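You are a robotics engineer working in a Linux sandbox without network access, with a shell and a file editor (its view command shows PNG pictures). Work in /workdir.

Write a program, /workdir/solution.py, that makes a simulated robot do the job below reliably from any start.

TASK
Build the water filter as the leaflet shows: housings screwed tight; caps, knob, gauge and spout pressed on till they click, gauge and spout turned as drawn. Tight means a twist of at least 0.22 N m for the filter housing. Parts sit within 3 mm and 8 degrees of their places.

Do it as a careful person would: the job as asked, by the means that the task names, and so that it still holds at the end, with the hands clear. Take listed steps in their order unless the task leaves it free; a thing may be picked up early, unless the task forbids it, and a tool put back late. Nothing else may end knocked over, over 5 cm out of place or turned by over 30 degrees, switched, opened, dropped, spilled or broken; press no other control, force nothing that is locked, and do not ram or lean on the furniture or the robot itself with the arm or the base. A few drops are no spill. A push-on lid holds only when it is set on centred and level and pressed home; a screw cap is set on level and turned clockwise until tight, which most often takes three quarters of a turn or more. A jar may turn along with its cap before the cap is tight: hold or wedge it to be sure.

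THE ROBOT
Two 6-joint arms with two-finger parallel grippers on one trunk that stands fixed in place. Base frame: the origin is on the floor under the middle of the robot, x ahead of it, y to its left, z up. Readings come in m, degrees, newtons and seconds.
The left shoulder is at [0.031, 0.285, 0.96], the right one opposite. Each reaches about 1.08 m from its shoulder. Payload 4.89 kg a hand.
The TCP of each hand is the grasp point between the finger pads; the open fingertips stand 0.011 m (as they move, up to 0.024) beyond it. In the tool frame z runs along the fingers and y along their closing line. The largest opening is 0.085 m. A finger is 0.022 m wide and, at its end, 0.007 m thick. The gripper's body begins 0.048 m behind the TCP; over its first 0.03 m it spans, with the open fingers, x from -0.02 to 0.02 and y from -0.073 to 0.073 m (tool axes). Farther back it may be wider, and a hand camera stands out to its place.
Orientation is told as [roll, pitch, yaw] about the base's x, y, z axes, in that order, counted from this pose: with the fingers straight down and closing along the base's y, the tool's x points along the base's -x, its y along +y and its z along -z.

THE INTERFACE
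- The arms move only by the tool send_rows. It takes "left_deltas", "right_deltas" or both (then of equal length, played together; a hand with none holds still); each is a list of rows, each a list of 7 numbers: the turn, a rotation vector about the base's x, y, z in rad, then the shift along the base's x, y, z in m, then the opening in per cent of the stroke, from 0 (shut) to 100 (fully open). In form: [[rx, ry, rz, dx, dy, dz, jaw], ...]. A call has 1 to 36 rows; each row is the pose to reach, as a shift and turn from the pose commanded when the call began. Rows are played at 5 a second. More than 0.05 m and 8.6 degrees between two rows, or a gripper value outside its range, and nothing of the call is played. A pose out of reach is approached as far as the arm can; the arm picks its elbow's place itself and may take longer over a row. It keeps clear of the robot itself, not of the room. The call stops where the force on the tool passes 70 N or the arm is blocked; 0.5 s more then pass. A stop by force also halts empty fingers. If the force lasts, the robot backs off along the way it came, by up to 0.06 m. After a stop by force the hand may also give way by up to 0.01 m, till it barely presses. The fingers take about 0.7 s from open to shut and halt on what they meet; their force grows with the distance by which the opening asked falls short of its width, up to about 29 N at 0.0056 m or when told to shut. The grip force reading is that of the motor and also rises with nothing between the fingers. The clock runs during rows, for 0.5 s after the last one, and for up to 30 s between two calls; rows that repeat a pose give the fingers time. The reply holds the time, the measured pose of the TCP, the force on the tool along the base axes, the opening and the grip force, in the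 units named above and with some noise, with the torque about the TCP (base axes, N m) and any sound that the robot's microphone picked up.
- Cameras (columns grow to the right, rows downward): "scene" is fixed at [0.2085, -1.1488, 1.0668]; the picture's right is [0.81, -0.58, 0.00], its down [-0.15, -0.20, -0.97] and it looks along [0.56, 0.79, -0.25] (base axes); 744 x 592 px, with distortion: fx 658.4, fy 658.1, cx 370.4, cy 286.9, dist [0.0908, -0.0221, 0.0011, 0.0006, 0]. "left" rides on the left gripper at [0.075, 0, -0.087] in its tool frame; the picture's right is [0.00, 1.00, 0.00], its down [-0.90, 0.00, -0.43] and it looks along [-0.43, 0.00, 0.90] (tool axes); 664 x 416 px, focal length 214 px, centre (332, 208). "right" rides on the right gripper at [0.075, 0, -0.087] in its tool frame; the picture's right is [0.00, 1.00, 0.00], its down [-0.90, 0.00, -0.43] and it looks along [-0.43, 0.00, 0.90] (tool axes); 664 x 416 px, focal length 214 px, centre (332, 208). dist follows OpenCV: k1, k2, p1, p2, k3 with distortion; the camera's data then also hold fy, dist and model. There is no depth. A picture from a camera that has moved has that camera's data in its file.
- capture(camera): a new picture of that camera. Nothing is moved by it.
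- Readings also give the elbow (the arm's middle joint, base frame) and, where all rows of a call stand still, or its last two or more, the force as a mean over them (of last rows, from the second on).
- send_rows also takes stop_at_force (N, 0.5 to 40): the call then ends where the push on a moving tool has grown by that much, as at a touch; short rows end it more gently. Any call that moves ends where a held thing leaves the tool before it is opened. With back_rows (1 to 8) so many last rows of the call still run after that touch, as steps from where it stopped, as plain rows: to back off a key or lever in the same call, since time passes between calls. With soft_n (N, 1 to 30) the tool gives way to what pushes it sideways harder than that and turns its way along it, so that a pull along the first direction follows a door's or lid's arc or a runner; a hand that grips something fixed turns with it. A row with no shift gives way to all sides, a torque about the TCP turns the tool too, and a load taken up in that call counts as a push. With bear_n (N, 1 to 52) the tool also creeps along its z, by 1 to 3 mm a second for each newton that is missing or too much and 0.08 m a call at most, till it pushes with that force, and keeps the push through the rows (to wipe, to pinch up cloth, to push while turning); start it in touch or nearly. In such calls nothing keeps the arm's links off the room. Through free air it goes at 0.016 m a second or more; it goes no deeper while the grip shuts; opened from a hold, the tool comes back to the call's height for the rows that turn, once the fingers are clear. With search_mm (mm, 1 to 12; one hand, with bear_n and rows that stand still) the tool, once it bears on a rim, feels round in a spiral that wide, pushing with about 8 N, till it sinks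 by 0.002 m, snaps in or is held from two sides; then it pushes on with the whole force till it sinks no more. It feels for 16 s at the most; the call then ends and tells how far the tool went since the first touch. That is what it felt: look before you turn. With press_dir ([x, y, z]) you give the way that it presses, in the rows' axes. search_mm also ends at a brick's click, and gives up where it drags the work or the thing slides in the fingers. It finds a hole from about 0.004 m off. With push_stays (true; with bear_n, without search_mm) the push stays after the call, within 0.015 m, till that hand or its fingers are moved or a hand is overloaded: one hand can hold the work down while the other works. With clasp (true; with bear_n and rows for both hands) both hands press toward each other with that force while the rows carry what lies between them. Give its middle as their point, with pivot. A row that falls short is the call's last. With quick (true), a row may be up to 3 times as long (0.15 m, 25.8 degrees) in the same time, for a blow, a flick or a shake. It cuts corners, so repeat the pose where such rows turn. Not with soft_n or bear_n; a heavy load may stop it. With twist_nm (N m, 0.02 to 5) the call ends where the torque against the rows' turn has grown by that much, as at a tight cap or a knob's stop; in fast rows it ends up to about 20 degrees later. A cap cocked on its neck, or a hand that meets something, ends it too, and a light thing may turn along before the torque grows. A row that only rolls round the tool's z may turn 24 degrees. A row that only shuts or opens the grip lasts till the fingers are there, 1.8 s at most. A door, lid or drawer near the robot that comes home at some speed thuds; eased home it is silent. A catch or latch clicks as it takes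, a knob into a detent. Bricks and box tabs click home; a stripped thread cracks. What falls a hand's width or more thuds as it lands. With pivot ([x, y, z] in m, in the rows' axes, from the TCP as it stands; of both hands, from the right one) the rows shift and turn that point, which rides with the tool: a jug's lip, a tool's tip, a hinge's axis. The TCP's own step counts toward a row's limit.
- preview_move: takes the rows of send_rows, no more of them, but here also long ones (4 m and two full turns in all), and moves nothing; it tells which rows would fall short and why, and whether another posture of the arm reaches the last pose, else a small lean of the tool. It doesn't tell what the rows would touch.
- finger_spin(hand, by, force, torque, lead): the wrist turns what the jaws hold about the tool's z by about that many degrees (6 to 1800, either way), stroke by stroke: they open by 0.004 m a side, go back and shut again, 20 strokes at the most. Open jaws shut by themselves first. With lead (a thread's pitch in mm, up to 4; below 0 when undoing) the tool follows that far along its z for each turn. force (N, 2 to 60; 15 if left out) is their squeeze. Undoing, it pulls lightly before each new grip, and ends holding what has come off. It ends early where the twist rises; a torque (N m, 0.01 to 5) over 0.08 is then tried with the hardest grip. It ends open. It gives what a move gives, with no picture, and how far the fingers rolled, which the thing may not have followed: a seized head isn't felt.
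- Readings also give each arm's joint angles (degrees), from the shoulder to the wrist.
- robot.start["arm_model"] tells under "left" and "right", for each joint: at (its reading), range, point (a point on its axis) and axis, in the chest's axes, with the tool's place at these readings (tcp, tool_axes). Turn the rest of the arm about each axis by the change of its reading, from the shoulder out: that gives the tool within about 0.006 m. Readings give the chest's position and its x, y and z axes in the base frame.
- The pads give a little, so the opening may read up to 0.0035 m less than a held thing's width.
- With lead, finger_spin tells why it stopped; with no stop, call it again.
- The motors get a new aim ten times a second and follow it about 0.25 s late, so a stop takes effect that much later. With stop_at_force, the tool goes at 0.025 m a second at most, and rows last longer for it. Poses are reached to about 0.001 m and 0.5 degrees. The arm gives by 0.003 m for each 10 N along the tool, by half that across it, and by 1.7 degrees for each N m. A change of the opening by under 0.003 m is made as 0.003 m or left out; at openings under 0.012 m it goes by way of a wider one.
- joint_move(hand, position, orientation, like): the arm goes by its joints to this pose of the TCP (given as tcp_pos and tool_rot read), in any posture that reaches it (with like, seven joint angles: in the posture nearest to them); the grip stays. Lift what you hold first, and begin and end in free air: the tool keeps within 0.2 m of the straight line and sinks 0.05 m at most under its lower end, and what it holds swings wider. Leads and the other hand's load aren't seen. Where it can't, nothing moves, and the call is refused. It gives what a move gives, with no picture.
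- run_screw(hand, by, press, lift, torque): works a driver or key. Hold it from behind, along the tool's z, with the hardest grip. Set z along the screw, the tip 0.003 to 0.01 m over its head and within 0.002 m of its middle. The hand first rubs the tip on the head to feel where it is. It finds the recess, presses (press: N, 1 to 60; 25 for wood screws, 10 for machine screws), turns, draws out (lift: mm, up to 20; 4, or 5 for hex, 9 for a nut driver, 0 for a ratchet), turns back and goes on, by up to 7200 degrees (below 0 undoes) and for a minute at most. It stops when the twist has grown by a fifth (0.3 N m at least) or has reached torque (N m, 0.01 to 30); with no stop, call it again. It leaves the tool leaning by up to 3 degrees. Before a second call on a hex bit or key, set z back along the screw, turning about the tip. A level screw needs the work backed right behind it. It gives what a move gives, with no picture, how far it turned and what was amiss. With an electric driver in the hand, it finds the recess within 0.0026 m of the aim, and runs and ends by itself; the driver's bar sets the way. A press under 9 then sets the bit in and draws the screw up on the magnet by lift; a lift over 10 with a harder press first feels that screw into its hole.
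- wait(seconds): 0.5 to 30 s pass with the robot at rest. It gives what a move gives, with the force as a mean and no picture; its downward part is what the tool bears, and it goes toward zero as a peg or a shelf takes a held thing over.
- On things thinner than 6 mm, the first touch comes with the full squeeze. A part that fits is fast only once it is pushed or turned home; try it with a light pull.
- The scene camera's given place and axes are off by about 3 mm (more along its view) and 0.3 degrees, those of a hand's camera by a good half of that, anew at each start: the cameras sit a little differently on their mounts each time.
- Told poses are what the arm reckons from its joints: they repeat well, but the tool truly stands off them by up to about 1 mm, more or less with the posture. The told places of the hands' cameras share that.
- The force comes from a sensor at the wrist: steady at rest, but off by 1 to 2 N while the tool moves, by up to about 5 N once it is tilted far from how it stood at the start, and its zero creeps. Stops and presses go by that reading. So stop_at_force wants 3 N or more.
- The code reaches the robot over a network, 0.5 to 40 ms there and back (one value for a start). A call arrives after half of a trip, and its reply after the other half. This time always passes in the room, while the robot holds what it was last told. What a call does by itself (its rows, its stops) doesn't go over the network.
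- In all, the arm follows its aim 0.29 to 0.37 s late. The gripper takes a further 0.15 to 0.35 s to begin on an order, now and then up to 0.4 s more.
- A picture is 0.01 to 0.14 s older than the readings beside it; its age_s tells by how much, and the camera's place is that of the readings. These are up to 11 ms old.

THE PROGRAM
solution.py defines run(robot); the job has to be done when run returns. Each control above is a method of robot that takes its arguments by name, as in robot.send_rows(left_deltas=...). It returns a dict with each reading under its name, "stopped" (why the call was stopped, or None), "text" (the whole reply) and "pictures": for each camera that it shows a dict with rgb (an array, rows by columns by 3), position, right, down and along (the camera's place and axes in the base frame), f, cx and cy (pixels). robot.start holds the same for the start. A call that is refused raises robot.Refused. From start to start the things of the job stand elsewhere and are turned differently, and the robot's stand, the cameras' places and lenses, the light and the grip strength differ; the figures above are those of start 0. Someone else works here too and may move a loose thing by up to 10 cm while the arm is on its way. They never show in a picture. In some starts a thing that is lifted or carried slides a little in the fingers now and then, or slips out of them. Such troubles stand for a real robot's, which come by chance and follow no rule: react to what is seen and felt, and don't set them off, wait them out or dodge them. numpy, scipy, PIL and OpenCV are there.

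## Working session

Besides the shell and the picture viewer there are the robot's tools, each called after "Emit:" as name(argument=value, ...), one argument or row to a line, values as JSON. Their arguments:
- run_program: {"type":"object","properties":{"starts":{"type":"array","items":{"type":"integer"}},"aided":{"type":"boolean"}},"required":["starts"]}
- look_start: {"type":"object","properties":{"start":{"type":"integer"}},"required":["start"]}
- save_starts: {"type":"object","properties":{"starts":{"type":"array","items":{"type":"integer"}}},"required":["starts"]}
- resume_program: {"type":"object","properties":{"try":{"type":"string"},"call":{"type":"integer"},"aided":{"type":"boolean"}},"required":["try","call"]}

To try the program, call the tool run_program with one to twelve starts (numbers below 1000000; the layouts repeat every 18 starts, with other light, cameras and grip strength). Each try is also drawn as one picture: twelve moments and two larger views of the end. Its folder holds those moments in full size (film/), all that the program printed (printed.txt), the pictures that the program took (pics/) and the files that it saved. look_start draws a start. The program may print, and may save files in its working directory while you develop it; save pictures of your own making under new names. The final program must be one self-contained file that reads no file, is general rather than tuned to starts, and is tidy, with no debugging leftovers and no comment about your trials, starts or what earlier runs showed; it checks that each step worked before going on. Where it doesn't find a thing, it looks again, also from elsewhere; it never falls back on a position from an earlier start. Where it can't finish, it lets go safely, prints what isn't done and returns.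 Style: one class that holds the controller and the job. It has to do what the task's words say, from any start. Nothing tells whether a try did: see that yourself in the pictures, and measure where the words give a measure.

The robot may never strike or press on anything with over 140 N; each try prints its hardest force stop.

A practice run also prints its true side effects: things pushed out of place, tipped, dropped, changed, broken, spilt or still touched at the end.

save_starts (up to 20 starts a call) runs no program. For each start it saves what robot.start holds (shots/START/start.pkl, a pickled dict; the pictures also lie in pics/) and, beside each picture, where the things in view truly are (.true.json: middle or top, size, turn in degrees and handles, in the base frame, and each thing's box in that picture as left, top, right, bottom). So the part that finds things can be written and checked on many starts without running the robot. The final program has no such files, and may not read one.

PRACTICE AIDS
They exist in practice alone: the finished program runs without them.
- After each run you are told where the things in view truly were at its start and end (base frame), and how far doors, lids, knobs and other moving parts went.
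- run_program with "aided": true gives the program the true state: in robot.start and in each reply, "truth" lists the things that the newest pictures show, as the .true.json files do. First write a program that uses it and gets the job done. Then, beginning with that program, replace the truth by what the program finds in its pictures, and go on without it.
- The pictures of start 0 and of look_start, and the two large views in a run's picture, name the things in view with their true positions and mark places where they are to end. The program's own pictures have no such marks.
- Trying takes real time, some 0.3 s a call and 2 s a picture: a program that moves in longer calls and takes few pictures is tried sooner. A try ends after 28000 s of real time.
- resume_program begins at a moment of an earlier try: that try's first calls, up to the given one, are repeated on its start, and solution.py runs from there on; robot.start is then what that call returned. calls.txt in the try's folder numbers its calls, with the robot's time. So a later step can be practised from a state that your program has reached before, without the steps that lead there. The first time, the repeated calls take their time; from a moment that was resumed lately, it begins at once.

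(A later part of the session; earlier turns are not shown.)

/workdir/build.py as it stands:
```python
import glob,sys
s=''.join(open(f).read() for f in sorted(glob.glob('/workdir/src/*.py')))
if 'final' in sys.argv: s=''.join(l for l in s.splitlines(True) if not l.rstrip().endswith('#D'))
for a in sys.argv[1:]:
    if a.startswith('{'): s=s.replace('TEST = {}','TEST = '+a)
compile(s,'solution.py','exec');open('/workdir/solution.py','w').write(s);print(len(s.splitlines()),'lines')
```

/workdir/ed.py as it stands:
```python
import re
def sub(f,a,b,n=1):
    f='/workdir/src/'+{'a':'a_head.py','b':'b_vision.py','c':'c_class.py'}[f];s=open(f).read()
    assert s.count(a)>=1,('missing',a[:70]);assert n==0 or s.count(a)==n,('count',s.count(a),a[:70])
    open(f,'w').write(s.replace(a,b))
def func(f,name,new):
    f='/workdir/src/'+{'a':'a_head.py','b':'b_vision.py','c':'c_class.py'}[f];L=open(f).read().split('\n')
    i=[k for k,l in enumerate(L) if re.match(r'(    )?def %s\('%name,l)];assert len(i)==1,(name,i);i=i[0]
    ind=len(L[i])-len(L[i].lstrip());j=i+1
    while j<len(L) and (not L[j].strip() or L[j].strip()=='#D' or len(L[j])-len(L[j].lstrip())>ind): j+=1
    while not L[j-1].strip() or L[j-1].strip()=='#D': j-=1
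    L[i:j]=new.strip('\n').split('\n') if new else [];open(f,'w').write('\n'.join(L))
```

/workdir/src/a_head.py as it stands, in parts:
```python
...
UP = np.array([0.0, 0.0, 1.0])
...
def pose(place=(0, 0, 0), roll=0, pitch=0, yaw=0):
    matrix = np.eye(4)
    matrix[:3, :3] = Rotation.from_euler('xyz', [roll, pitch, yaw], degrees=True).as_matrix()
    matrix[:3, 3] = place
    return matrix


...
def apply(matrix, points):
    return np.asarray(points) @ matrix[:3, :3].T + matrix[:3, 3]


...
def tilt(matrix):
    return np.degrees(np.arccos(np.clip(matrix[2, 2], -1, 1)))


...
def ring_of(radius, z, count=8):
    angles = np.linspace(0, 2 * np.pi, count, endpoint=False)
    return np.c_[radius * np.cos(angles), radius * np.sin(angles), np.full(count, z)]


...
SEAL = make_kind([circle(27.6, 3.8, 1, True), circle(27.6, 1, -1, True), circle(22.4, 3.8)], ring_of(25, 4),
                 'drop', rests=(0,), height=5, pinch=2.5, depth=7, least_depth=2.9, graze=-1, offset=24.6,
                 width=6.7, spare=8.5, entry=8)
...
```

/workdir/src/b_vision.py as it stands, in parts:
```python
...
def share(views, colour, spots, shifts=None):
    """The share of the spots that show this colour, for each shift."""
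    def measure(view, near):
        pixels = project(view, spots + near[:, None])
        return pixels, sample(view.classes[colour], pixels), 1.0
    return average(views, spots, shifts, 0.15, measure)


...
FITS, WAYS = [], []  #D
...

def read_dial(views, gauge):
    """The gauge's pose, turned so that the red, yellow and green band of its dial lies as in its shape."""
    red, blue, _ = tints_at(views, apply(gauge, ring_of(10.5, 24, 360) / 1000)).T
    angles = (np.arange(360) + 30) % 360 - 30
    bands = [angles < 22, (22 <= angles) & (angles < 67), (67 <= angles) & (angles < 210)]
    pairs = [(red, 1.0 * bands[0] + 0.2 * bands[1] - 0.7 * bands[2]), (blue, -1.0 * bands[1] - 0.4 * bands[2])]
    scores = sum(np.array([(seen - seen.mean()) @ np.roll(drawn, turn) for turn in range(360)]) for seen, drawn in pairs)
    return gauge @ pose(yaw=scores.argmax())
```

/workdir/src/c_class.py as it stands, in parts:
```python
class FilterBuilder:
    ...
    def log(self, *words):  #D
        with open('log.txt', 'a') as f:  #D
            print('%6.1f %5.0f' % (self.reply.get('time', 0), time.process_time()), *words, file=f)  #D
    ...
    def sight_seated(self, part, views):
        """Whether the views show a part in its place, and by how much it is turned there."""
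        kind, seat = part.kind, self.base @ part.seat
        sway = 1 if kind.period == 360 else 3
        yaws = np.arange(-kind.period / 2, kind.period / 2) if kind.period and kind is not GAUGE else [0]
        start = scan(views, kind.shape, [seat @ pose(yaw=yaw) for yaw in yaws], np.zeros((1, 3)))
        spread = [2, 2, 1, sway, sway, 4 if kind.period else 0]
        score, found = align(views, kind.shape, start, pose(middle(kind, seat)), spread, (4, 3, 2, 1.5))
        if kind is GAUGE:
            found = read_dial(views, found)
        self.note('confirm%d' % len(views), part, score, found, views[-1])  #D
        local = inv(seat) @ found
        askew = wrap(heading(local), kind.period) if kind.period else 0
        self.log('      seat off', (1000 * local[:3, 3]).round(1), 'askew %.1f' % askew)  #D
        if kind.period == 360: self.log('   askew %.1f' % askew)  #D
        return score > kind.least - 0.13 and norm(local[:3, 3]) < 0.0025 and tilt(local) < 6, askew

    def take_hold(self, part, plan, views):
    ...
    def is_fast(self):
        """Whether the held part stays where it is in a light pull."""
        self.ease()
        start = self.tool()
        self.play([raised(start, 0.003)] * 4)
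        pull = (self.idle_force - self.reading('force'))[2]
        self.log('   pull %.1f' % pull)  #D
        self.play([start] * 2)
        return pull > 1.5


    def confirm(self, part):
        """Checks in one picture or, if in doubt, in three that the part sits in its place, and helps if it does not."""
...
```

```bash
cd /workdir && sed -n 761,1090p src/c_class.py; cat t36.py
```

```text
        loose = [part for part in self.parts if part.state == 'loose']
        for part in loose:
            if part.pose is not None and settle(views, part.kind, part.pose)[0] < part.kind.least - 0.2:
                self.log('   gone', part.name)  #D
                self.leave(part, part.pose)
                part.pose = None
        order = ['red', 'yellow', 'teal', 'blue', 'black', 'white', 'grey', 'busy']
        for part in sorted(loose, key=lambda part: (order.index(part.colour), -part.kind.width)):
            alike = [other for other in loose if other.pose is None and other.kind is part.kind
                     and other.colour == part.colour and (other.left_at is None or other is part)]
            if any(other is part for other in alike):
                found = self.search_for(part, views, len(alike))
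                for other, place in zip(alike, sorted(found[:len(alike)], key=lambda place: -place[1, 3])):
                    other.pose, other.leads = place, found[len(alike):]
                    other.home = place if other.home is None else other.home
                    self.note('found ' + other.name, other, 0, place)  #D

    def things_like(self, part):
        """The middles and radii of the known things that could be taken for this part."""
        plain = part.colour in ('white', 'black', 'grey', 'busy')
        things = [(middle(other.kind, other.pose), other.kind.width / 2 + other.kind.offset)
                  for other in self.parts if other.pose is not None and (plain or other.colour == part.colour)]
        return things + [((self.base @ other.seat)[:3, 3], 0.008)
                         for other in self.parts if other.socket is not None and plain]

    def places_for(self, part):
        """The cells of the map, at each level that is near them, on which a missing part may rest."""
        kind = part.kind
        free = MAP[..., 0] < self.back
        if not self.homes:
            free = apply(inv(self.base), np.dstack([MAP, self.ground]))[..., 1] < 0.15
        if part.left_at is not None:
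            free &= norm(MAP - part.left_at[:2], axis=2) < part.radius + kind.height / 2
        for at, size in self.things_like(part):
            free &= norm(MAP - at[:2], axis=2) > size
        cells = []
        for level in (TABLE, BOARD, DECK, *([RAILS] if kind is SEAL else [])):
            away = cv2.distanceTransform(np.uint8(self.ground != (BOARD if level == RAILS else level)), cv2.DIST_L2, 3)
            flat = MAP[free & (away <= (kind.width / 2 + kind.offset) / CELL + 1)]
            cells.append(np.c_[flat, np.full(len(flat), level)])
        return np.vstack(cells)

    def search_for(self, part, views, count):
        """Likely poses of a missing part, the best first; the search ends where so many good ones are found."""
        kind, cells, moved = part.kind, self.places_for(part), part.left_at is not None
        found = []
        for rest in (*kind.rests, *product(range(15, kind.most_tilt, 20), [0])):
            for score, place in search(views, kind, part.colour, cells, count + 5, *rest):
                centre = middle(kind, place)
                score -= 0.15 * sum(norm(centre - spot) < 0.015 for spot in part.doubts)
                score -= 0.03 * (rest != kind.rests[0]) + 0.05 * (rest not in kind.rests)
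                found.append((score - 0.2 * norm((centre - part.left_at)[:2]) if moved else score, place))
            chosen, taken = [], self.things_like(part)
            for score, place in sorted(found, key=lambda entry: -entry[0]):
                centre, radius = middle(kind, place), kind.width / 2 + kind.offset
                if score > kind.least - 0.2 and all(norm((centre - at)[:2]) > max(radius, size) for at, size in taken):
                    chosen.append((score, place))
                    taken.append((centre, radius))
            if sum(score > kind.least for score, _ in chosen) >= count and (rest == kind.rests[-1] or not moved):
                break
        self.log('   search', part.name, [(round(float(s), 2), round(tilt(p)), (1000 * middle(kind, p)).round().tolist()) for s, p in chosen[:count + 2]])  #D
        return [place for _, place in chosen[:count + 2]]

    def inspect(self, part):
        """Views of a loose part from close by; where it is not seen, it is searched for ever farther round."""
        for yaw in (0, 0, 50, -50, 90, -90, 25):
            while part.pose is not None:
                views = self.examine(part)
                if views:
                    return views
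                part.doubts.append(middle(part.kind, part.pose))
                if part.left_at is None:
                    self.leave(part, part.pose)
                part.pose = part.leads.pop(0) if part.leads else None
            self.search_again(part, yaw)
        raise LookupError(f'the {part.name} was not found')

    def search_again(self, part, yaw):
        """Searches for a part round where it was left and, from the second time on, on the whole table."""
        views = []
        if part.left_at is not None:
            if abs(part.left_at[1] - self.base[1, 3]) > 0.19:
                self.use('left' if part.left_at[1] > self.base[1, 3] else 'right')
            views = [self.look_from([*part.left_at[:2], 0.88], turn) for turn in (-90, 0, 90)]
        if part.radius > 0.2:
            self.find_parts(views + self.look_round(yaw))
        else:
            part.pose, *part.leads = self.search_for(part, views, 1) or [None]
        part.radius *= 2.5

    def examine(self, part):
        """The views that show how a part lies, if they do: one if it stands untouched, or else three."""
        views = [self.look_at(part, 0)]
        if part.left_at is None and self.sight(part, views, margin=0.05) and tilt(part.pose) < 8:
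            return views
        views += [self.look_at(part, yaw) for yaw in (-95, 95)]
        guess = part.pose
        part.pose = identify(views, part.kind, guess, self.ground_at(middle(part.kind, guess) + ring_of(0.02, 0)).min())
        self.log('   identified', [(round(float(s), 2), round(tilt(p))) for s, p in sorted(FITS, key=lambda e: -e[0])[:8]])  #D
        if self.sight(part, views):
            self.check_neighbours(part, views)
            return views
        part.pose = guess
        return None

    def check_neighbours(self, part, views):
        """Brings the poses of the loose parts round a part up to date, since they may have been pushed too."""
        for other in self.neighbours(part, 0.12):
            kind, before = other.kind, other.pose
            score, other.pose = settle(views, kind, before)
            if score < kind.least - 0.1:
                self.leave(other, before)
                other.pose = None
                found = [settle(views, kind, place) for place in self.search_for(other, views, 1)[:1]]
                self.log('   neighbour', other.name, '%.2f' % score, [(round(s, 2), middle(kind, p).round(3)) for s, p in found], middle(kind, before).round(3))  #D
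                other.pose = best_of([(kind.least, before), *found])[1]

    def sight(self, part, views, margin=-0.05):
        """Whether the views show a loose part near its pose; if so, the pose is brought up to date."""
        kind = part.kind
        if kind is CAP or (kind is GAUGE or kind is KNOB or kind is TRAY) and abs(tilt(part.pose) - 90) > 80:
            score, found = right_way_up(views, kind, part.pose)
            self.log('      ways', WAYS)  #D
        else:
            score, found = settle(views, kind, part.pose)
        self.note('sight%d' % len(views), part, score, found, views[-1])  #D
        aslant = all(abs(tilt(found) - lean) > 8 for lean, _ in kind.rests)  # false matches are mostly so
        if score < (0.52 if aslant else kind.least + margin) or share(views, part.colour, apply(found, kind.spots))[0] < 0.4:
            return False
        part.pose = read_dial(views, found) if kind is GAUGE and tilt(found) < 70 else found
        return True

    def sight_base(self, views, reach=15):
        """Brings the pose of the base up to date; it is looked for within reach (mm) of where it was."""
        if self.held:
            views = [hidden(view, [apply(self.tool() @ inv(self.held.grip), self.held.kind.hull)]) for view in views]
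        shape = self.base_shape()
        shown = np.any([in_sight(view, placed(shape, self.base)) for view in views], axis=0)
        shape = shape[shown] if shown.sum() > 20 else shape
        spread, reaches = [2, 2, 0, 0, 0, 0.5], (4, 3, 2, 1.5)
        score, base = align(views, shape, self.base, self.base, spread, reaches)
        self.log('      base edges', shown.sum(), '%.2f' % score)  #D
        if score < 0.3:
            starts = [self.base @ pose(yaw=yaw) for yaw in np.arange(-reach // 5, reach // 5 + 1)]
            start = scan([blurred(view) for view in views], shape[::3], starts, lattice(reach, 3))
            other, moved = align(views, shape, start, start, spread, reaches)
            self.log('      base scanned', '%.2f' % other, (1000 * (moved - self.base)[:2, 3]).round(1))  #D
            if other > max(score + 0.05, 0.27):
                score, base = other, moved
        self.note('base %s' % (1000 * (base - self.base)[:2, 3]).round(1), None, score, base)  #D
        if score < 0.2:
            raise RuntimeError('the base is not where it was')
        self.shift_base(base)

    def check_base(self):
        """Looks the base over from two sides, since it may have been pushed."""
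        place = apply(self.base, [-0.05 - 0.08 * SIDES[self.hand], -0.035, 0.16])
        self.sight_base([self.look_from(place, yaw - 25 * SIDES[self.hand]) for yaw in (-40, 40)], reach=105)

    def sight_held(self, view):
        """Measures how the part lies between the fingers, where it may have slid down, swung or rolled."""
        part, tool = self.held, self.tool()
        kind, guess = part.kind, tool @ inv(part.grip)
        if kind is SPOUT and part.grip[1, 0] > 0.7:  # the arch hides all else, and shows nothing but the roll
            rolls = [guess @ pose(yaw=yaw) for yaw in np.arange(-24, 24.1, 0.5)]
            found = scan([view], CREST, rolls, lattice(0, 1, range(-8, 3, 2)))
            self.note('held', part, match([view], placed(CREST, found))[0], found, view)  #D
            found[:3, 3] = guess[:3, 3]
            part.grip = inv(found) @ tool
            return
        pinch = tool @ pose([0, 0, fingertip(kind.width) - kind.depth])
        spread = [1.5, 0.4, 1.5, 0.5, 2, 3 if kind.period and kind is not TRAY else 0]
        score, found = align([view], kind.shape, guess, pinch, spread)
        slides = np.array([aside * tool[:3, 0] - down * UP for aside in (-1, 0, 1) for down in range(-12, 21)]) / 1000
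        for swings, margin in (([0], 0.1), (range(-30, 31, 3), 0.22)):
            starts = [nudged(guess, [0, 0, 0, 0, swing, 0], pinch) for swing in swings]
            other, slid = align([view], kind.shape, scan([view], kind.shape, starts, slides, 3), pinch, spread)
            self.log('      other %.2f against %.2f' % (other, score), (1000 * (inv(tool) @ (slid - guess))[:3, 3]).round(1))  #D
            if other > score + margin:
                self.log('   slid: %.2f against %.2f' % (other, score))  #D
                score, found = other, slid
        if kind is GAUGE and tilt(found) < 20:
            found = read_dial([view], found)
        self.note('held', part, score, found, view, [placed(kind.shape, found), placed(self.base_shape(), self.base)])  #D
        self.log('      in hand', (1000 * (inv(tool) @ (found - guess))[:3, 3]).round(1), '%.1f deg' % apart(found, guess)[1])  #D
        if score > 0.25:
            part.grip = inv(found) @ tool

    def line_up(self, part, goal, entry, on_base):
        """Carries the held part over a goal (a function that gives it) and corrects its place by sight."""
        height = entry + HOVER
        self.travel(raised(goal() @ part.grip, height))
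        slid = True
        for _ in range(3):
            view, before = self.look(), part.grip
            if slid:
                self.sight_held(view)
                slid = (np.array(apart(inv(before), inv(part.grip))) > [0.003, 4]).any()
            if on_base:
                self.sight_base([view])
            tool = raised(goal() @ part.grip, height)
            distance, angle = apart(tool, self.tool())
            if angle > 3 and not np.isfinite(self.costs(self.hand, part, (goal() @ part.grip)[None], part.kind.to_free)[0]):
                raise RuntimeError('it has slid too far in the fingers')
            self.move(tool, step=0.01)
            if distance < 0.002 and angle < 2:
                break
        self.tare()
        return goal()

    # Moving

    def reading(self, name):
        return np.array(self.reply[f'{self.hand}_{name}'])

    def tare(self):
        self.idle_force, self.idle_torque = self.reading('force'), self.reading('wrist_torque')

    def tool(self):
        return tool_pose(self.reading('tcp_pos'), *self.reading('tool_rot'))

    def play(self, tools, **options):
        """Plays tool poses as one call and tells why it was stopped, if it was."""
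        now = self.tool()
        rows = [[*Rotation.from_matrix(tool[:3, :3] @ now[:3, :3].T).as_rotvec().tolist(),
                 *(tool - now)[:3, 3].tolist(), 100 * self.opening / STROKE] for tool in tools]
        self.reply = self.robot.send_rows(**{f'{self.hand}_deltas': rows}, **options)
        stopped, part = self.reply['stopped'], self.held
        if part and part.kind.finish == 'press' and any(word in str(self.reply.get('heard')) for word in CLICKS):
            if apart(self.tool() @ inv(part.grip), self.base @ part.seat)[0] < 0.012:
                part.pose, part.state = self.base @ part.seat, 'placed'
        if self.reply.get('heard') or stopped: self.log('   *', self.reply.get('heard'), str(stopped)[:70])  #D
        if part and ('left the tool' in str(stopped) or self.reading('gripper_width') < 0.6 * part.kind.width):
            self.lose(part)
            raise RuntimeError('it slipped out of the fingers')
        return stopped

    def move(self, tool, step=0.045, **options):
        """Goes straight to a tool pose, easing in and out."""
        now = self.tool()
        (halfway,), angle = between(self.hand, now, tool, [0.5])
        if angle > 165:
            self.move(halfway)
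            return self.move(tool)
        count = int(np.clip(1.5 * max(apart(now, tool)[0] / step, angle / 8) + 1, 1, 35))
        times = np.minimum(np.arange(1, count + 2) / count, 1)
        stopped = self.play(between(self.hand, now, tool, times ** 2 * (3 - 2 * times))[0], **options)
        distance, angle = apart(self.tool(), tool)
        if not options and (stopped or distance > 0.008 or angle > 3):
            self.log('   off by', distance, angle, self.reply['text'][:300])  #D
            raise RuntimeError('the arm was held up on its way')

    def travel(self, tool, opening=None):
        """Goes to a tool pose by the lowest clear way: up, across and down."""
        now, part = self.tool(), self.held
        opening = self.opening if opening is None else opening
        boxes = hand_boxes(part.kind.width) if part else np.vstack([hand_boxes(self.opening), hand_boxes(opening)[:6]])
        shares = np.linspace(0, 1, int(apart(now, tool)[0] / 0.012 + apart(now, tool)[1] / 8) + 2)
        ends = None
        for height in min(now[2, 3], tool[2, 3]) + np.arange(0, 0.3, 0.012):
            for span in (0.812, 0.78, 0.74):
                start, end = (self.within_reach(raised(matrix, height - matrix[2, 3]), span) if height > matrix[2, 3]
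                              else matrix for matrix in (now, tool))
                way = between(self.hand, start, end, shares)[0]
                if reachable(self.hand, way, span=0.815, twist=165).all():
                    break
            else:
                continue
            ends = start, end
            bodies = [(boxes, way), (part.kind.box, way @ inv(part.grip))] if part else [(boxes, way)]
            if all(min(self.headroom(*body).min(), self.gap(*body).min()) > 0.0115 for body in bodies):
                break
        if not ends:
            self.log('SETB way', start.round(2), end.round(2), np.round(arm_posture(self.hand, way[::4]), 2))  #D
            raise RuntimeError('there is no way for the arm')
        start, end = ends
        if start[2, 3] > now[2, 3]:
            self.move(start, step=0.03)
        self.opening = opening
        if part and TEST: self.inject(part, self.tool(), end)  #D
        self.move(end)
        if end[2, 3] > tool[2, 3]:
            self.move(tool, step=0.025)

    def bear(self, force, **options):
        self.play([self.tool()] * 8, bear_n=force, press_dir=[0, 0, -1], **options)

    def squeeze(self, part):
        self.opening = 0.0
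        self.play([self.tool()] * 2)
        self.log('   width', self.reading('gripper_width'), self.reading('force'))  #D
        widths = [part.kind.width, part.kind.height] if part.kind is CAP else part.kind.width
        if (abs(self.reading('gripper_width') - widths) > 0.003).all():
            self.opening = part.kind.to_grip
            self.play([self.tool()] * 2)
            raise RuntimeError('the fingers did not close on it')
        self.held = part

    def ease(self, sideways=False):
        """Moves the hand till it hardly presses down, or also sideways, any more."""
        for _ in range(3):
            push = (self.reading('force') - self.idle_force) * [sideways, sideways, 1]
            push[2] = max(push[2] - 0.5, 0)
            if norm(push) > 2:
                self.play([pose(push / STIFFNESS) @ self.tool()] * 2)

    def release(self):
        if self.held:
            self.ease()
            self.opening, self.held = self.held.kind.to_free, None
            self.play([self.tool()] * 2)

    def withdraw(self, part):
        self.move(raised(self.tool(), max(self.lift_over(part, self.tool()), 0.01)), step=0.02)

    def park(self):
        self.travel(tool_pose([0.45, 0.48 * SIDES[self.hand], 1.0]), STROKE)

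    def use(self, hand):
        if hand != self.hand:
            self.park()
            self.hand = hand


def run(robot):
    FilterBuilder(robot).build()
from H import *
def hang(views,seat):
    spots=ring_of(.025,.0025,36)
    S=[share(views,'red',apply(seat@pose(.007*UP,pitch=15,yaw=y),spots))[0] for y in range(0,360,30)]
    return share(views,'red',apply(seat,spots))[0],max(S)
O=[]
for r in sorted(glob.glob('runs/019*')+glob.glob('runs/02[0-5]*'))[int(sys.argv[1])::2]:
    r=r[5:]
    for n in (1,2,3):
        for t in times(r,'seal%d'%n,'confirm1'):
            try: k,v=KV(r,t)
            except Exception as e: continue
            seat=k['base']@k['parts'][n-1]['seat']
            tt=[(q['tilt'],round(1000*q['centre'][2])) for q in k['truth'] or [] if 'seal' in q['name'] and norm(q['centre']-seat[:3,3])<.03]
            a,b=hang([v],seat);O.append((round(b-a,2),round(a,2),r,n,tt))
O.sort(reverse=True)
for o in O[:14]: print(*o)
print([float(o[0]) for o in O[14:]]);print([o for o in O[14:] if o[4] and o[4][0][1]>741]);print(sorted(float(o[1]) for o in O[14:]))
```

```bash
cd /workdir && cat > p.py <<'EOF'
from ed import *
sub('b','''def read_dial(views, gauge):''','''def hangs(views, seat):
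    """Whether the red of a seal lies aslant on its neck rather than flat round it."""
    poses = [seat] + [seat @ pose(0.007 * UP, pitch=15, yaw=yaw) for yaw in range(0, 360, 30)]
    flat, *aslant = [share(views, 'red', apply(each, ring_of(0.025, 0.0025, 36)))[0] for each in poses]
    WAYS[:] = [round(flat, 2), round(max(aslant), 2)]  #D
    return max(aslant) > flat + 0.14


def read_dial(views, gauge):''')
sub('c','''        return score > kind.least - 0.13 and norm(local[:3, 3]) < 0.0025 and tilt(local) < 6, askew
''','''        seated = score > kind.least - 0.13 and norm(local[:3, 3]) < 0.0025 and tilt(local) < 6
        if kind is SEAL: self.log('   hangs', len(views), hangs(views, seat), WAYS, seated, [(t['tilt'], round(1000 * t['centre'][2])) for t in self.truth or [] if 'seal' in t['name'] and norm(t['centre'] - seat[:3, 3]) < .03])  #D
        return seated and not (kind is SEAL and hangs(views, seat)), askew
''')
sub('c','''        return pull > 1.5


''','''        return pull > 1.5

''')
EOF
python3 p.py && python3 build.py "{'only':['seal'],'until':400}" && ls runs | tail -30; cat show.sh
```

```text
1762 lines
023_start3
023_start4
023_start5
023_start6
023_start8
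023_start9
024_start1008
024_start1009
024_start1010
024_start1011
024_start1012
024_start1014
024_start1016
024_start1018
024_start1020
024_start1022
024_start1024
024_start1025
025_start0
025_start1009
025_start1011
025_start1022
025_start13
025_start15
025_start16
025_start17
025_start2
025_start5
025_start7
025_start9
#!/bin/bash
# show.sh run from-pattern lines
grep -A${3:-400} -m1 "$2" /workdir/runs/$1/log.txt | grep -v "in hand\|ways\|base edges\|  other \|stopped in row\|seat off\| base \[\|stroke\|tighten\| width " | sed 's/  */ /g' | cut -c1-${4:-150}
```

Emit:
run_program(
  starts=[5,2,1016,1010,23,20,41,38],
  aided=true,
)

```text
start 5: the program ran to its end; ended at 163 s after 84 calls; force stops 0; side effects: none; picture: runs/026_start5/film.png
truly, at the start (base frame, m): water filter base middle [0.706, -0.098, 0.736], turned -86.0 degrees; seal ring middle [0.608, -0.526, 0.728], turned 0.0 degrees; sediment cartridge middle [0.668, 0.24, 0.764], turned 180.0 degrees; centring ring middle [0.6, 0.326, 0.724], turned 180.0 degrees; seal ring middle [0.608, -0.44, 0.728], turned 0.0 degrees; carbon cartridge middle [0.668, 0.154, 0.764], turned 180.0 degrees; centring ring middle [0.6, 0.24, 0.724], turned 180.0 degrees; seal ring middle [0.608, -0.354, 0.728], turned 0.0 degrees; mineral cartridge middle [0.668, 0.326, 0.764], turned 180.0 degrees; centring ring middle [0.6, 0.154, 0.724], turned 180.0 degrees; drip tray middle [0.752, -0.45, 0.73], turned 0.0 degrees; drip grid middle [0.665, -0.594, 0.727], turned 92.0 degrees; filter housing middle [0.748, 0.326, 0.771], turned 180.0 degrees; drain cap middle [0.68, -0.445, 0.727], turned 0.0 degrees; filter housing middle [0.748, 0.24, 0.771], turned 180.0 degrees; drain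 cap middle [0.696, -0.507, 0.727], turned 71.0 degrees
truly, at the end (base frame, m): water filter base middle [0.706, -0.098, 0.736], turned -86.0 degrees; seal ring middle [0.736, -0.12, 0.74], turned -94.0 degrees; sediment cartridge middle [0.668, 0.24, 0.764], turned 180.0 degrees; centring ring middle [0.6, 0.326, 0.724], turned 180.0 degrees; seal ring middle [0.73, -0.037, 0.74], turned -95.0 degrees; carbon cartridge middle [0.668, 0.154, 0.764], turned 180.0 degrees; centring ring middle [0.6, 0.24, 0.724], turned 180.0 degrees; seal ring middle [0.725, 0.044, 0.74], turned -96.0 degrees; mineral cartridge middle [0.668, 0.326, 0.764], turned 180.0 degrees; centring ring middle [0.6, 0.154, 0.724], turned 180.0 degrees; drip tray middle [0.752, -0.45, 0.73], turned 0.0 degrees; drip grid middle [0.665, -0.594, 0.727], turned 92.0 degrees; filter housing middle [0.748, 0.326, 0.771], turned 180.0 degrees; drain cap middle [0.68, -0.445, 0.727], turned 0.0 degrees; filter housing middle [0.748, 0.24, 0.771], turned 180.0 degrees; drain cap middle [0.696, -0.507, 0.727], turned 71.0 degrees
Not done: sediment cartridge, carbon cartridge, mineral cartridge, centring ring 1, centring ring 2, centring ring 3, housing 1, housing 2, housing 3, white cap, black cap, blue cap, gauge, knob, drip tray, drip grid, spout.

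start 2: the program ran to its end; ended at 227 s after 110 calls; force stops 0; side effects: none; picture: runs/026_start2/film.png
truly, at the start (base frame, m): water filter base middle [0.864, -0.106, 0.736], turned -92.0 degrees; seal ring middle [0.758, -0.526, 0.728], turned 0.0 degrees; sediment cartridge middle [0.815, 0.257, 0.764], turned 179.0 degrees; centring ring middle [0.748, 0.344, 0.724], turned 179.0 degrees; seal ring middle [0.758, -0.44, 0.728], turned 0.0 degrees; carbon cartridge middle [0.814, 0.171, 0.764], turned 179.0 degrees; centring ring middle [0.747, 0.258, 0.724], turned 179.0 degrees; seal ring middle [0.758, -0.354, 0.728], turned 0.0 degrees; mineral cartridge middle [0.816, 0.343, 0.764], turned 179.0 degrees; centring ring middle [0.746, 0.172, 0.724], turned 179.0 degrees; drip tray middle [0.902, -0.45, 0.73], turned 0.0 degrees; drip grid middle [0.847, -0.564, 0.736], turned -94.0 degrees; filter housing middle [0.896, 0.342, 0.771], turned 179.0 degrees; drain cap middle [0.83, -0.445, 0.727], turned 0.0 degrees; filter housing middle [0.895, 0.256, 0.771], turned 179.0 degrees; drain cap middle [0.791, -0.628, 0.719], turned 172.0 degrees
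truly, at the end (base frame, m): water filter base middle [0.864, -0.106, 0.736], turned -92.0 degrees; seal ring middle [0.891, -0.132, 0.74], turned -90.0 degrees; sediment cartridge middle [0.815, 0.257, 0.764], turned 179.0 degrees; centring ring middle [0.748, 0.344, 0.724], turned 179.0 degrees; seal ring middle [0.895, -0.049, 0.74], turned -41.0 degrees; carbon cartridge middle [0.814, 0.171, 0.764], turned 179.0 degrees; centring ring middle [0.747, 0.258, 0.724], turned 179.0 degrees; seal ring middle [0.898, 0.033, 0.74], turned -60.0 degrees; mineral cartridge middle [0.816, 0.343, 0.764], turned 179.0 degrees; centring ring middle [0.746, 0.172, 0.724], turned 179.0 degrees; drip tray middle [0.902, -0.45, 0.73], turned 0.0 degrees; drip grid middle [0.847, -0.564, 0.736], turned -94.0 degrees; filter housing middle [0.896, 0.342, 0.771], turned 179.0 degrees; drain cap middle [0.83, -0.445, 0.727], turned 0.0 degrees; filter housing middle [0.895, 0.256, 0.771], turned 179.0 degrees; drain cap middle [0.791, -0.628, 0.719], turned 172.0 degrees
Not done: sediment cartridge, carbon cartridge, mineral cartridge, centring ring 1, centring ring 2, centring ring 3, housing 1, housing 2, housing 3, white cap, black cap, blue cap, gauge, knob, drip tray, drip grid, spout.

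start 1016: the program ran to its end; ended at 317 s after 160 calls; force stops 0; side effects: none; picture: runs/026_start1016/film.png
truly, at the start (base frame, m): water filter base middle [0.682, -0.106, 0.736], turned -95.0 degrees; seal ring middle [0.601, -0.525, 0.728], turned 1.0 degrees; sediment cartridge middle [0.661, 0.263, 0.764], turned -174.0 degrees; centring ring middle [0.585, 0.341, 0.724], turned -174.0 degrees; seal ring middle [0.6, -0.439, 0.728], turned 1.0 degrees; carbon cartridge middle [0.671, 0.177, 0.764], turned -174.0 degrees; centring ring middle [0.594, 0.256, 0.724], turned -174.0 degrees; seal ring middle [0.599, -0.353, 0.728], turned 1.0 degrees; mineral cartridge middle [0.652, 0.348, 0.764], turned -174.0 degrees; centring ring middle [0.603, 0.17, 0.724], turned -174.0 degrees; drip tray middle [0.744, -0.448, 0.73], turned 1.0 degrees; drip grid middle [0.736, -0.62, 0.727], turned 116.0 degrees; filter housing middle [0.732, 0.357, 0.771], turned -174.0 degrees; drain cap middle [0.672, -0.443, 0.727], turned 1.0 degrees; filter housing middle [0.741, 0.272, 0.771], turned -174.0 degrees; drain cap middle [0.617, -0.603, 0.719], turned -108.0 degrees
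truly, at the end (base frame, m): water filter base middle [0.682, -0.105, 0.736], turned -95.0 degrees; seal ring middle [0.708, -0.131, 0.74], turned -87.0 degrees; sediment cartridge middle [0.661, 0.263, 0.764], turned -174.0 degrees; centring ring middle [0.585, 0.341, 0.724], turned -174.0 degrees; seal ring middle [0.716, -0.05, 0.74], turned 95.0 degrees; carbon cartridge middle [0.671, 0.177, 0.764], turned -174.0 degrees; centring ring middle [0.594, 0.256, 0.724], turned -174.0 degrees; seal ring middle [0.722, 0.032, 0.74], turned -6.0 degrees; mineral cartridge middle [0.652, 0.348, 0.764], turned -174.0 degrees; centring ring middle [0.603, 0.17, 0.724], turned -174.0 degrees; drip tray middle [0.744, -0.448, 0.73], turned 1.0 degrees; drip grid middle [0.736, -0.62, 0.727], turned 116.0 degrees; filter housing middle [0.732, 0.357, 0.771], turned -174.0 degrees; drain cap middle [0.672, -0.443, 0.727], turned 1.0 degrees; filter housing middle [0.741, 0.272, 0.771], turned -174.0 degrees; drain cap middle [0.617, -0.603, 0.719], turned -108.0 degrees
seal 1: it is not seen in its place.
Not done: sediment cartridge, carbon cartridge, mineral cartridge, centring ring 1, centring ring 2, centring ring 3, housing 1, housing 2, housing 3, white cap, black cap, blue cap, gauge, knob, drip tray, drip grid, spout.

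start 1010: the program ran to its end; ended at 337 s after 167 calls; force stops 0; side effects: none; picture: runs/026_start1010/film.png
truly, at the start (base frame, m): water filter base middle [0.864, -0.106, 0.736], turned -92.0 degrees; seal ring middle [0.758, -0.526, 0.728], turned 0.0 degrees; sediment cartridge middle [0.815, 0.257, 0.764], turned 179.0 degrees; centring ring middle [0.748, 0.344, 0.724], turned 179.0 degrees; seal ring middle [0.758, -0.44, 0.728], turned 0.0 degrees; carbon cartridge middle [0.814, 0.171, 0.764], turned 179.0 degrees; centring ring middle [0.747, 0.258, 0.724], turned 179.0 degrees; seal ring middle [0.758, -0.354, 0.728], turned 0.0 degrees; mineral cartridge middle [0.816, 0.343, 0.764], turned 179.0 degrees; centring ring middle [0.746, 0.172, 0.724], turned 179.0 degrees; drip tray middle [0.902, -0.45, 0.73], turned 0.0 degrees; drip grid middle [0.847, -0.564, 0.736], turned -94.0 degrees; filter housing middle [0.896, 0.342, 0.771], turned 179.0 degrees; drain cap middle [0.83, -0.445, 0.727], turned 0.0 degrees; filter housing middle [0.895, 0.256, 0.771], turned 179.0 degrees; drain cap middle [0.791, -0.628, 0.719], turned 172.0 degrees
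truly, at the end (base frame, m): water filter base middle [0.864, -0.106, 0.736], turned -93.0 degrees; seal ring middle [0.891, -0.13, 0.74], turned -93.0 degrees; sediment cartridge middle [0.815, 0.257, 0.764], turned 179.0 degrees; centring ring middle [0.748, 0.344, 0.724], turned 179.0 degrees; seal ring middle [0.895, -0.049, 0.74], turned -43.0 degrees; carbon cartridge middle [0.814, 0.171, 0.764], turned 179.0 degrees; centring ring middle [0.747, 0.258, 0.724], turned 179.0 degrees; seal ring middle [0.898, 0.033, 0.74], turned -53.0 degrees; mineral cartridge middle [0.816, 0.343, 0.764], turned 179.0 degrees; centring ring middle [0.746, 0.172, 0.724], turned 179.0 degrees; drip tray middle [0.902, -0.45, 0.73], turned 0.0 degrees; drip grid middle [0.847, -0.564, 0.736], turned -94.0 degrees; filter housing middle [0.896, 0.342, 0.771], turned 179.0 degrees; drain cap middle [0.83, -0.445, 0.727], turned 0.0 degrees; filter housing middle [0.895, 0.256, 0.771], turned 179.0 degrees; drain cap middle [0.791, -0.628, 0.719], turned 172.0 degrees
seal 1: the arm was held up on its way.
seal 1: it is not seen in its place.
seal 1: it slipped out of the fingers.
seal 1: the arm was held up on its way.
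seal 1: it is not seen in its place.
seal 1: the fingers did not close on it.
GAVE UP seal 1 the seal 1 could not be fitted
Not done: seal 1, sediment cartridge, carbon cartridge, mineral cartridge, centring ring 1, centring ring 2, centring ring 3, housing 1, housing 2, housing 3, white cap, black cap, blue cap, gauge, knob, drip tray, drip grid, spout.

start 23: the program ran to its end; ended at 375 s after 182 calls; force stops 0; side effects: none; picture: runs/026_start23/film.png
truly, at the start (base frame, m): water filter base middle [0.706, -0.098, 0.736], turned -86.0 degrees; seal ring middle [0.608, -0.526, 0.728], turned 0.0 degrees; sediment cartridge middle [0.668, 0.24, 0.764], turned 180.0 degrees; centring ring middle [0.6, 0.326, 0.724], turned 180.0 degrees; seal ring middle [0.608, -0.44, 0.728], turned 0.0 degrees; carbon cartridge middle [0.668, 0.154, 0.764], turned 180.0 degrees; centring ring middle [0.6, 0.24, 0.724], turned 180.0 degrees; seal ring middle [0.608, -0.354, 0.728], turned 0.0 degrees; mineral cartridge middle [0.668, 0.326, 0.764], turned 180.0 degrees; centring ring middle [0.6, 0.154, 0.724], turned 180.0 degrees; drip tray middle [0.752, -0.45, 0.73], turned 0.0 degrees; drip grid middle [0.665, -0.594, 0.727], turned 92.0 degrees; filter housing middle [0.748, 0.326, 0.771], turned 180.0 degrees; drain cap middle [0.68, -0.445, 0.727], turned 0.0 degrees; filter housing middle [0.748, 0.24, 0.771], turned 180.0 degrees; drain cap middle [0.696, -0.507, 0.727], turned 71.0 degrees
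truly, at the end (base frame, m): water filter base middle [0.706, -0.098, 0.736], turned -86.0 degrees; seal ring middle [0.734, -0.12, 0.74], turned -90.0 degrees; sediment cartridge middle [0.668, 0.24, 0.764], turned 180.0 degrees; centring ring middle [0.6, 0.326, 0.724], turned 180.0 degrees; seal ring middle [0.73, -0.038, 0.74], turned -96.0 degrees; carbon cartridge middle [0.668, 0.154, 0.764], turned 180.0 degrees; centring ring middle [0.6, 0.24, 0.724], turned 180.0 degrees; seal ring middle [0.724, 0.044, 0.74], turned 76.0 degrees; centring ring middle [0.6, 0.154, 0.724], turned 180.0 degrees; drip tray middle [0.752, -0.45, 0.73], turned 0.0 degrees; drip grid middle [0.665, -0.594, 0.727], turned 92.0 degrees; filter housing middle [0.748, 0.326, 0.771], turned 180.0 degrees; drain cap middle [0.68, -0.445, 0.727], turned 0.0 degrees; filter housing middle [0.748, 0.24, 0.771], turned 180.0 degrees; drain cap middle [0.696, -0.507, 0.727], turned 71.0 degrees; filter housing middle [0.748, 0.154, 0.771], turned 180.0 degrees
seal 1: it is not seen in its place.
Not done: sediment cartridge, carbon cartridge, mineral cartridge, centring ring 1, centring ring 2, centring ring 3, housing 1, housing 2, housing 3, white cap, black cap, blue cap, gauge, knob, drip tray, drip grid, spout.

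start 20: the program ran to its end; ended at 362 s after 167 calls; force stops 0; side effects: none; picture: runs/026_start20/film.png
truly, at the start (base frame, m): water filter base middle [0.864, -0.106, 0.736], turned -92.0 degrees; seal ring middle [0.758, -0.526, 0.728], turned 0.0 degrees; sediment cartridge middle [0.815, 0.257, 0.764], turned 179.0 degrees; centring ring middle [0.748, 0.344, 0.724], turned 179.0 degrees; seal ring middle [0.758, -0.44, 0.728], turned 0.0 degrees; carbon cartridge middle [0.814, 0.171, 0.764], turned 179.0 degrees; centring ring middle [0.747, 0.258, 0.724], turned 179.0 degrees; seal ring middle [0.758, -0.354, 0.728], turned 0.0 degrees; mineral cartridge middle [0.816, 0.343, 0.764], turned 179.0 degrees; centring ring middle [0.746, 0.172, 0.724], turned 179.0 degrees; drip tray middle [0.902, -0.45, 0.73], turned 0.0 degrees; drip grid middle [0.847, -0.564, 0.736], turned -94.0 degrees; filter housing middle [0.896, 0.342, 0.771], turned 179.0 degrees; drain cap middle [0.83, -0.445, 0.727], turned 0.0 degrees; filter housing middle [0.895, 0.256, 0.771], turned 179.0 degrees; drain cap middle [0.791, -0.628, 0.719], turned 172.0 degrees
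truly, at the end (base frame, m): water filter base middle [0.863, -0.106, 0.736], turned -92.0 degrees; seal ring middle [0.89, -0.13, 0.74], turned -92.0 degrees; sediment cartridge middle [0.815, 0.257, 0.764], turned 179.0 degrees; centring ring middle [0.748, 0.344, 0.724], turned 179.0 degrees; seal ring middle [0.893, -0.049, 0.74], turned -42.0 degrees; carbon cartridge middle [0.814, 0.171, 0.764], turned 179.0 degrees; centring ring middle [0.747, 0.258, 0.724], turned 179.0 degrees; seal ring middle [0.897, 0.032, 0.74], turned 124.0 degrees; mineral cartridge middle [0.816, 0.343, 0.764], turned 179.0 degrees; centring ring middle [0.746, 0.172, 0.724], turned 179.0 degrees; drip tray middle [0.902, -0.45, 0.73], turned 0.0 degrees; drip grid middle [0.847, -0.564, 0.736], turned -94.0 degrees; filter housing middle [0.896, 0.342, 0.771], turned 179.0 degrees; drain cap middle [0.83, -0.445, 0.727], turned 0.0 degrees; filter housing middle [0.895, 0.256, 0.771], turned 179.0 degrees; drain cap middle [0.791, -0.628, 0.719], turned 172.0 degrees
seal 1: it is not seen in its place.
seal 1: the fingers did not close on it.
seal 1: the fingers did not close on it.
seal 1: there is no way to grip it.
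seal 1: there is no way to grip it.
GAVE UP seal 1 the seal 1 could not be fitted
Not done: seal 1, sediment cartridge, carbon cartridge, mineral cartridge, centring ring 1, centring ring 2, centring ring 3, housing 1, housing 2, housing 3, white cap, black cap, blue cap, gauge, knob, drip tray, drip grid, spout.

start 41: the program ran to its end; ended at 458 s after 213 calls; force stops 0; side effects: none; picture: runs/026_start41/film.png
truly, at the start (base frame, m): water filter base middle [0.706, -0.098, 0.736], turned -86.0 degrees; seal ring middle [0.608, -0.526, 0.728], turned 0.0 degrees; sediment cartridge middle [0.668, 0.24, 0.764], turned 180.0 degrees; centring ring middle [0.6, 0.326, 0.724], turned 180.0 degrees; seal ring middle [0.608, -0.44, 0.728], turned 0.0 degrees; carbon cartridge middle [0.668, 0.154, 0.764], turned 180.0 degrees; centring ring middle [0.6, 0.24, 0.724], turned 180.0 degrees; seal ring middle [0.608, -0.354, 0.728], turned 0.0 degrees; mineral cartridge middle [0.668, 0.326, 0.764], turned 180.0 degrees; centring ring middle [0.6, 0.154, 0.724], turned 180.0 degrees; drip tray middle [0.752, -0.45, 0.73], turned 0.0 degrees; drip grid middle [0.665, -0.594, 0.727], turned 92.0 degrees; filter housing middle [0.748, 0.326, 0.771], turned 180.0 degrees; drain cap middle [0.68, -0.445, 0.727], turned 0.0 degrees; filter housing middle [0.748, 0.24, 0.771], turned 180.0 degrees; drain cap middle [0.696, -0.507, 0.727], turned 71.0 degrees
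truly, at the end (base frame, m): water filter base middle [0.706, -0.097, 0.736], turned -86.0 degrees; seal ring middle [0.735, -0.12, 0.74], turned -85.0 degrees; sediment cartridge middle [0.668, 0.24, 0.764], turned 180.0 degrees; centring ring middle [0.6, 0.326, 0.724], turned 180.0 degrees; seal ring middle [0.731, -0.038, 0.74], turned -92.0 degrees; carbon cartridge middle [0.668, 0.154, 0.764], turned 180.0 degrees; centring ring middle [0.6, 0.24, 0.724], turned 180.0 degrees; seal ring middle [0.726, 0.044, 0.74], turned -92.0 degrees; mineral cartridge middle [0.668, 0.326, 0.764], turned 180.0 degrees; centring ring middle [0.6, 0.154, 0.724], turned 180.0 degrees; drip tray middle [0.752, -0.45, 0.73], turned 0.0 degrees; drip grid middle [0.665, -0.594, 0.727], turned 92.0 degrees; filter housing middle [0.748, 0.326, 0.771], turned 180.0 degrees; drain cap middle [0.68, -0.445, 0.727], turned 0.0 degrees; filter housing middle [0.748, 0.24, 0.771], turned 180.0 degrees; drain cap middle [0.696, -0.507, 0.727], turned 71.0 degrees
seal 2: it is not seen in its place.
seal 2: the fingers did not close on it.
seal 2: there is no way to grip it.
seal 2: there is no way to grip it.
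seal 2: there is no way to grip it.
GAVE UP seal 2 the seal 2 could not be fitted
seal 3: it is not seen in its place.
seal 3: it slipped out of the fingers.
Not done: seal 2, sediment cartridge, carbon cartridge, mineral cartridge, centring ring 1, centring ring 2, centring ring 3, housing 1, housing 2, housing 3, white cap, black cap, blue cap, gauge, knob, drip tray, drip grid, spout.

start 38: the program ran to its end; ended at 355 s after 166 calls; force stops 0; side effects: none; picture: runs/026_start38/film.png
truly, at the start (base frame, m): water filter base middle [0.864, -0.106, 0.736], turned -92.0 degrees; seal ring middle [0.758, -0.526, 0.728], turned 0.0 degrees; sediment cartridge middle [0.815, 0.257, 0.764], turned 179.0 degrees; centring ring middle [0.748, 0.344, 0.724], turned 179.0 degrees; seal ring middle [0.758, -0.44, 0.728], turned 0.0 degrees; carbon cartridge middle [0.814, 0.171, 0.764], turned 179.0 degrees; centring ring middle [0.747, 0.258, 0.724], turned 179.0 degrees; seal ring middle [0.758, -0.354, 0.728], turned 0.0 degrees; mineral cartridge middle [0.816, 0.343, 0.764], turned 179.0 degrees; centring ring middle [0.746, 0.172, 0.724], turned 179.0 degrees; drip tray middle [0.902, -0.45, 0.73], turned 0.0 degrees; drip grid middle [0.847, -0.564, 0.736], turned -94.0 degrees; filter housing middle [0.896, 0.342, 0.771], turned 179.0 degrees; drain cap middle [0.83, -0.445, 0.727], turned 0.0 degrees; filter housing middle [0.895, 0.256, 0.771], turned 179.0 degrees; drain cap middle [0.791, -0.628, 0.719], turned 172.0 degrees
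truly, at the end (base frame, m): water filter base middle [0.864, -0.106, 0.736], turned -92.0 degrees; seal ring middle [0.89, -0.131, 0.74], turned -92.0 degrees; sediment cartridge middle [0.815, 0.257, 0.764], turned 179.0 degrees; centring ring middle [0.748, 0.344, 0.724], turned 179.0 degrees; seal ring middle [0.894, -0.049, 0.74], turned -43.0 degrees; carbon cartridge middle [0.814, 0.171, 0.764], turned 179.0 degrees; centring ring middle [0.747, 0.258, 0.724], turned 179.0 degrees; seal ring middle [0.898, 0.032, 0.74], turned 123.0 degrees; mineral cartridge middle [0.816, 0.343, 0.764], turned 179.0 degrees; centring ring middle [0.746, 0.172, 0.724], turned 179.0 degrees; drip tray middle [0.902, -0.45, 0.73], turned 0.0 degrees; drip grid middle [0.847, -0.564, 0.736], turned -94.0 degrees; filter housing middle [0.896, 0.342, 0.771], turned 179.0 degrees; drain cap middle [0.83, -0.445, 0.727], turned 0.0 degrees; filter housing middle [0.895, 0.256, 0.771], turned 179.0 degrees; drain cap middle [0.791, -0.628, 0.719], turned 172.0 degrees
seal 1: it is not seen in its place.
seal 1: there is no way to grip it.
seal 1: there is no way to grip it.
seal 1: there is no way to grip it.
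seal 1: there is no way to grip it.
GAVE UP seal 1 the seal 1 could not be fitted
Not done: seal 1, sediment cartridge, carbon cartridge, mineral cartridge, centring ring 1, centring ring 2, centring ring 3, housing 1, housing 2, housing 3, white cap, black cap, blue cap, gauge, knob, drip tray, drip grid, spout.
```

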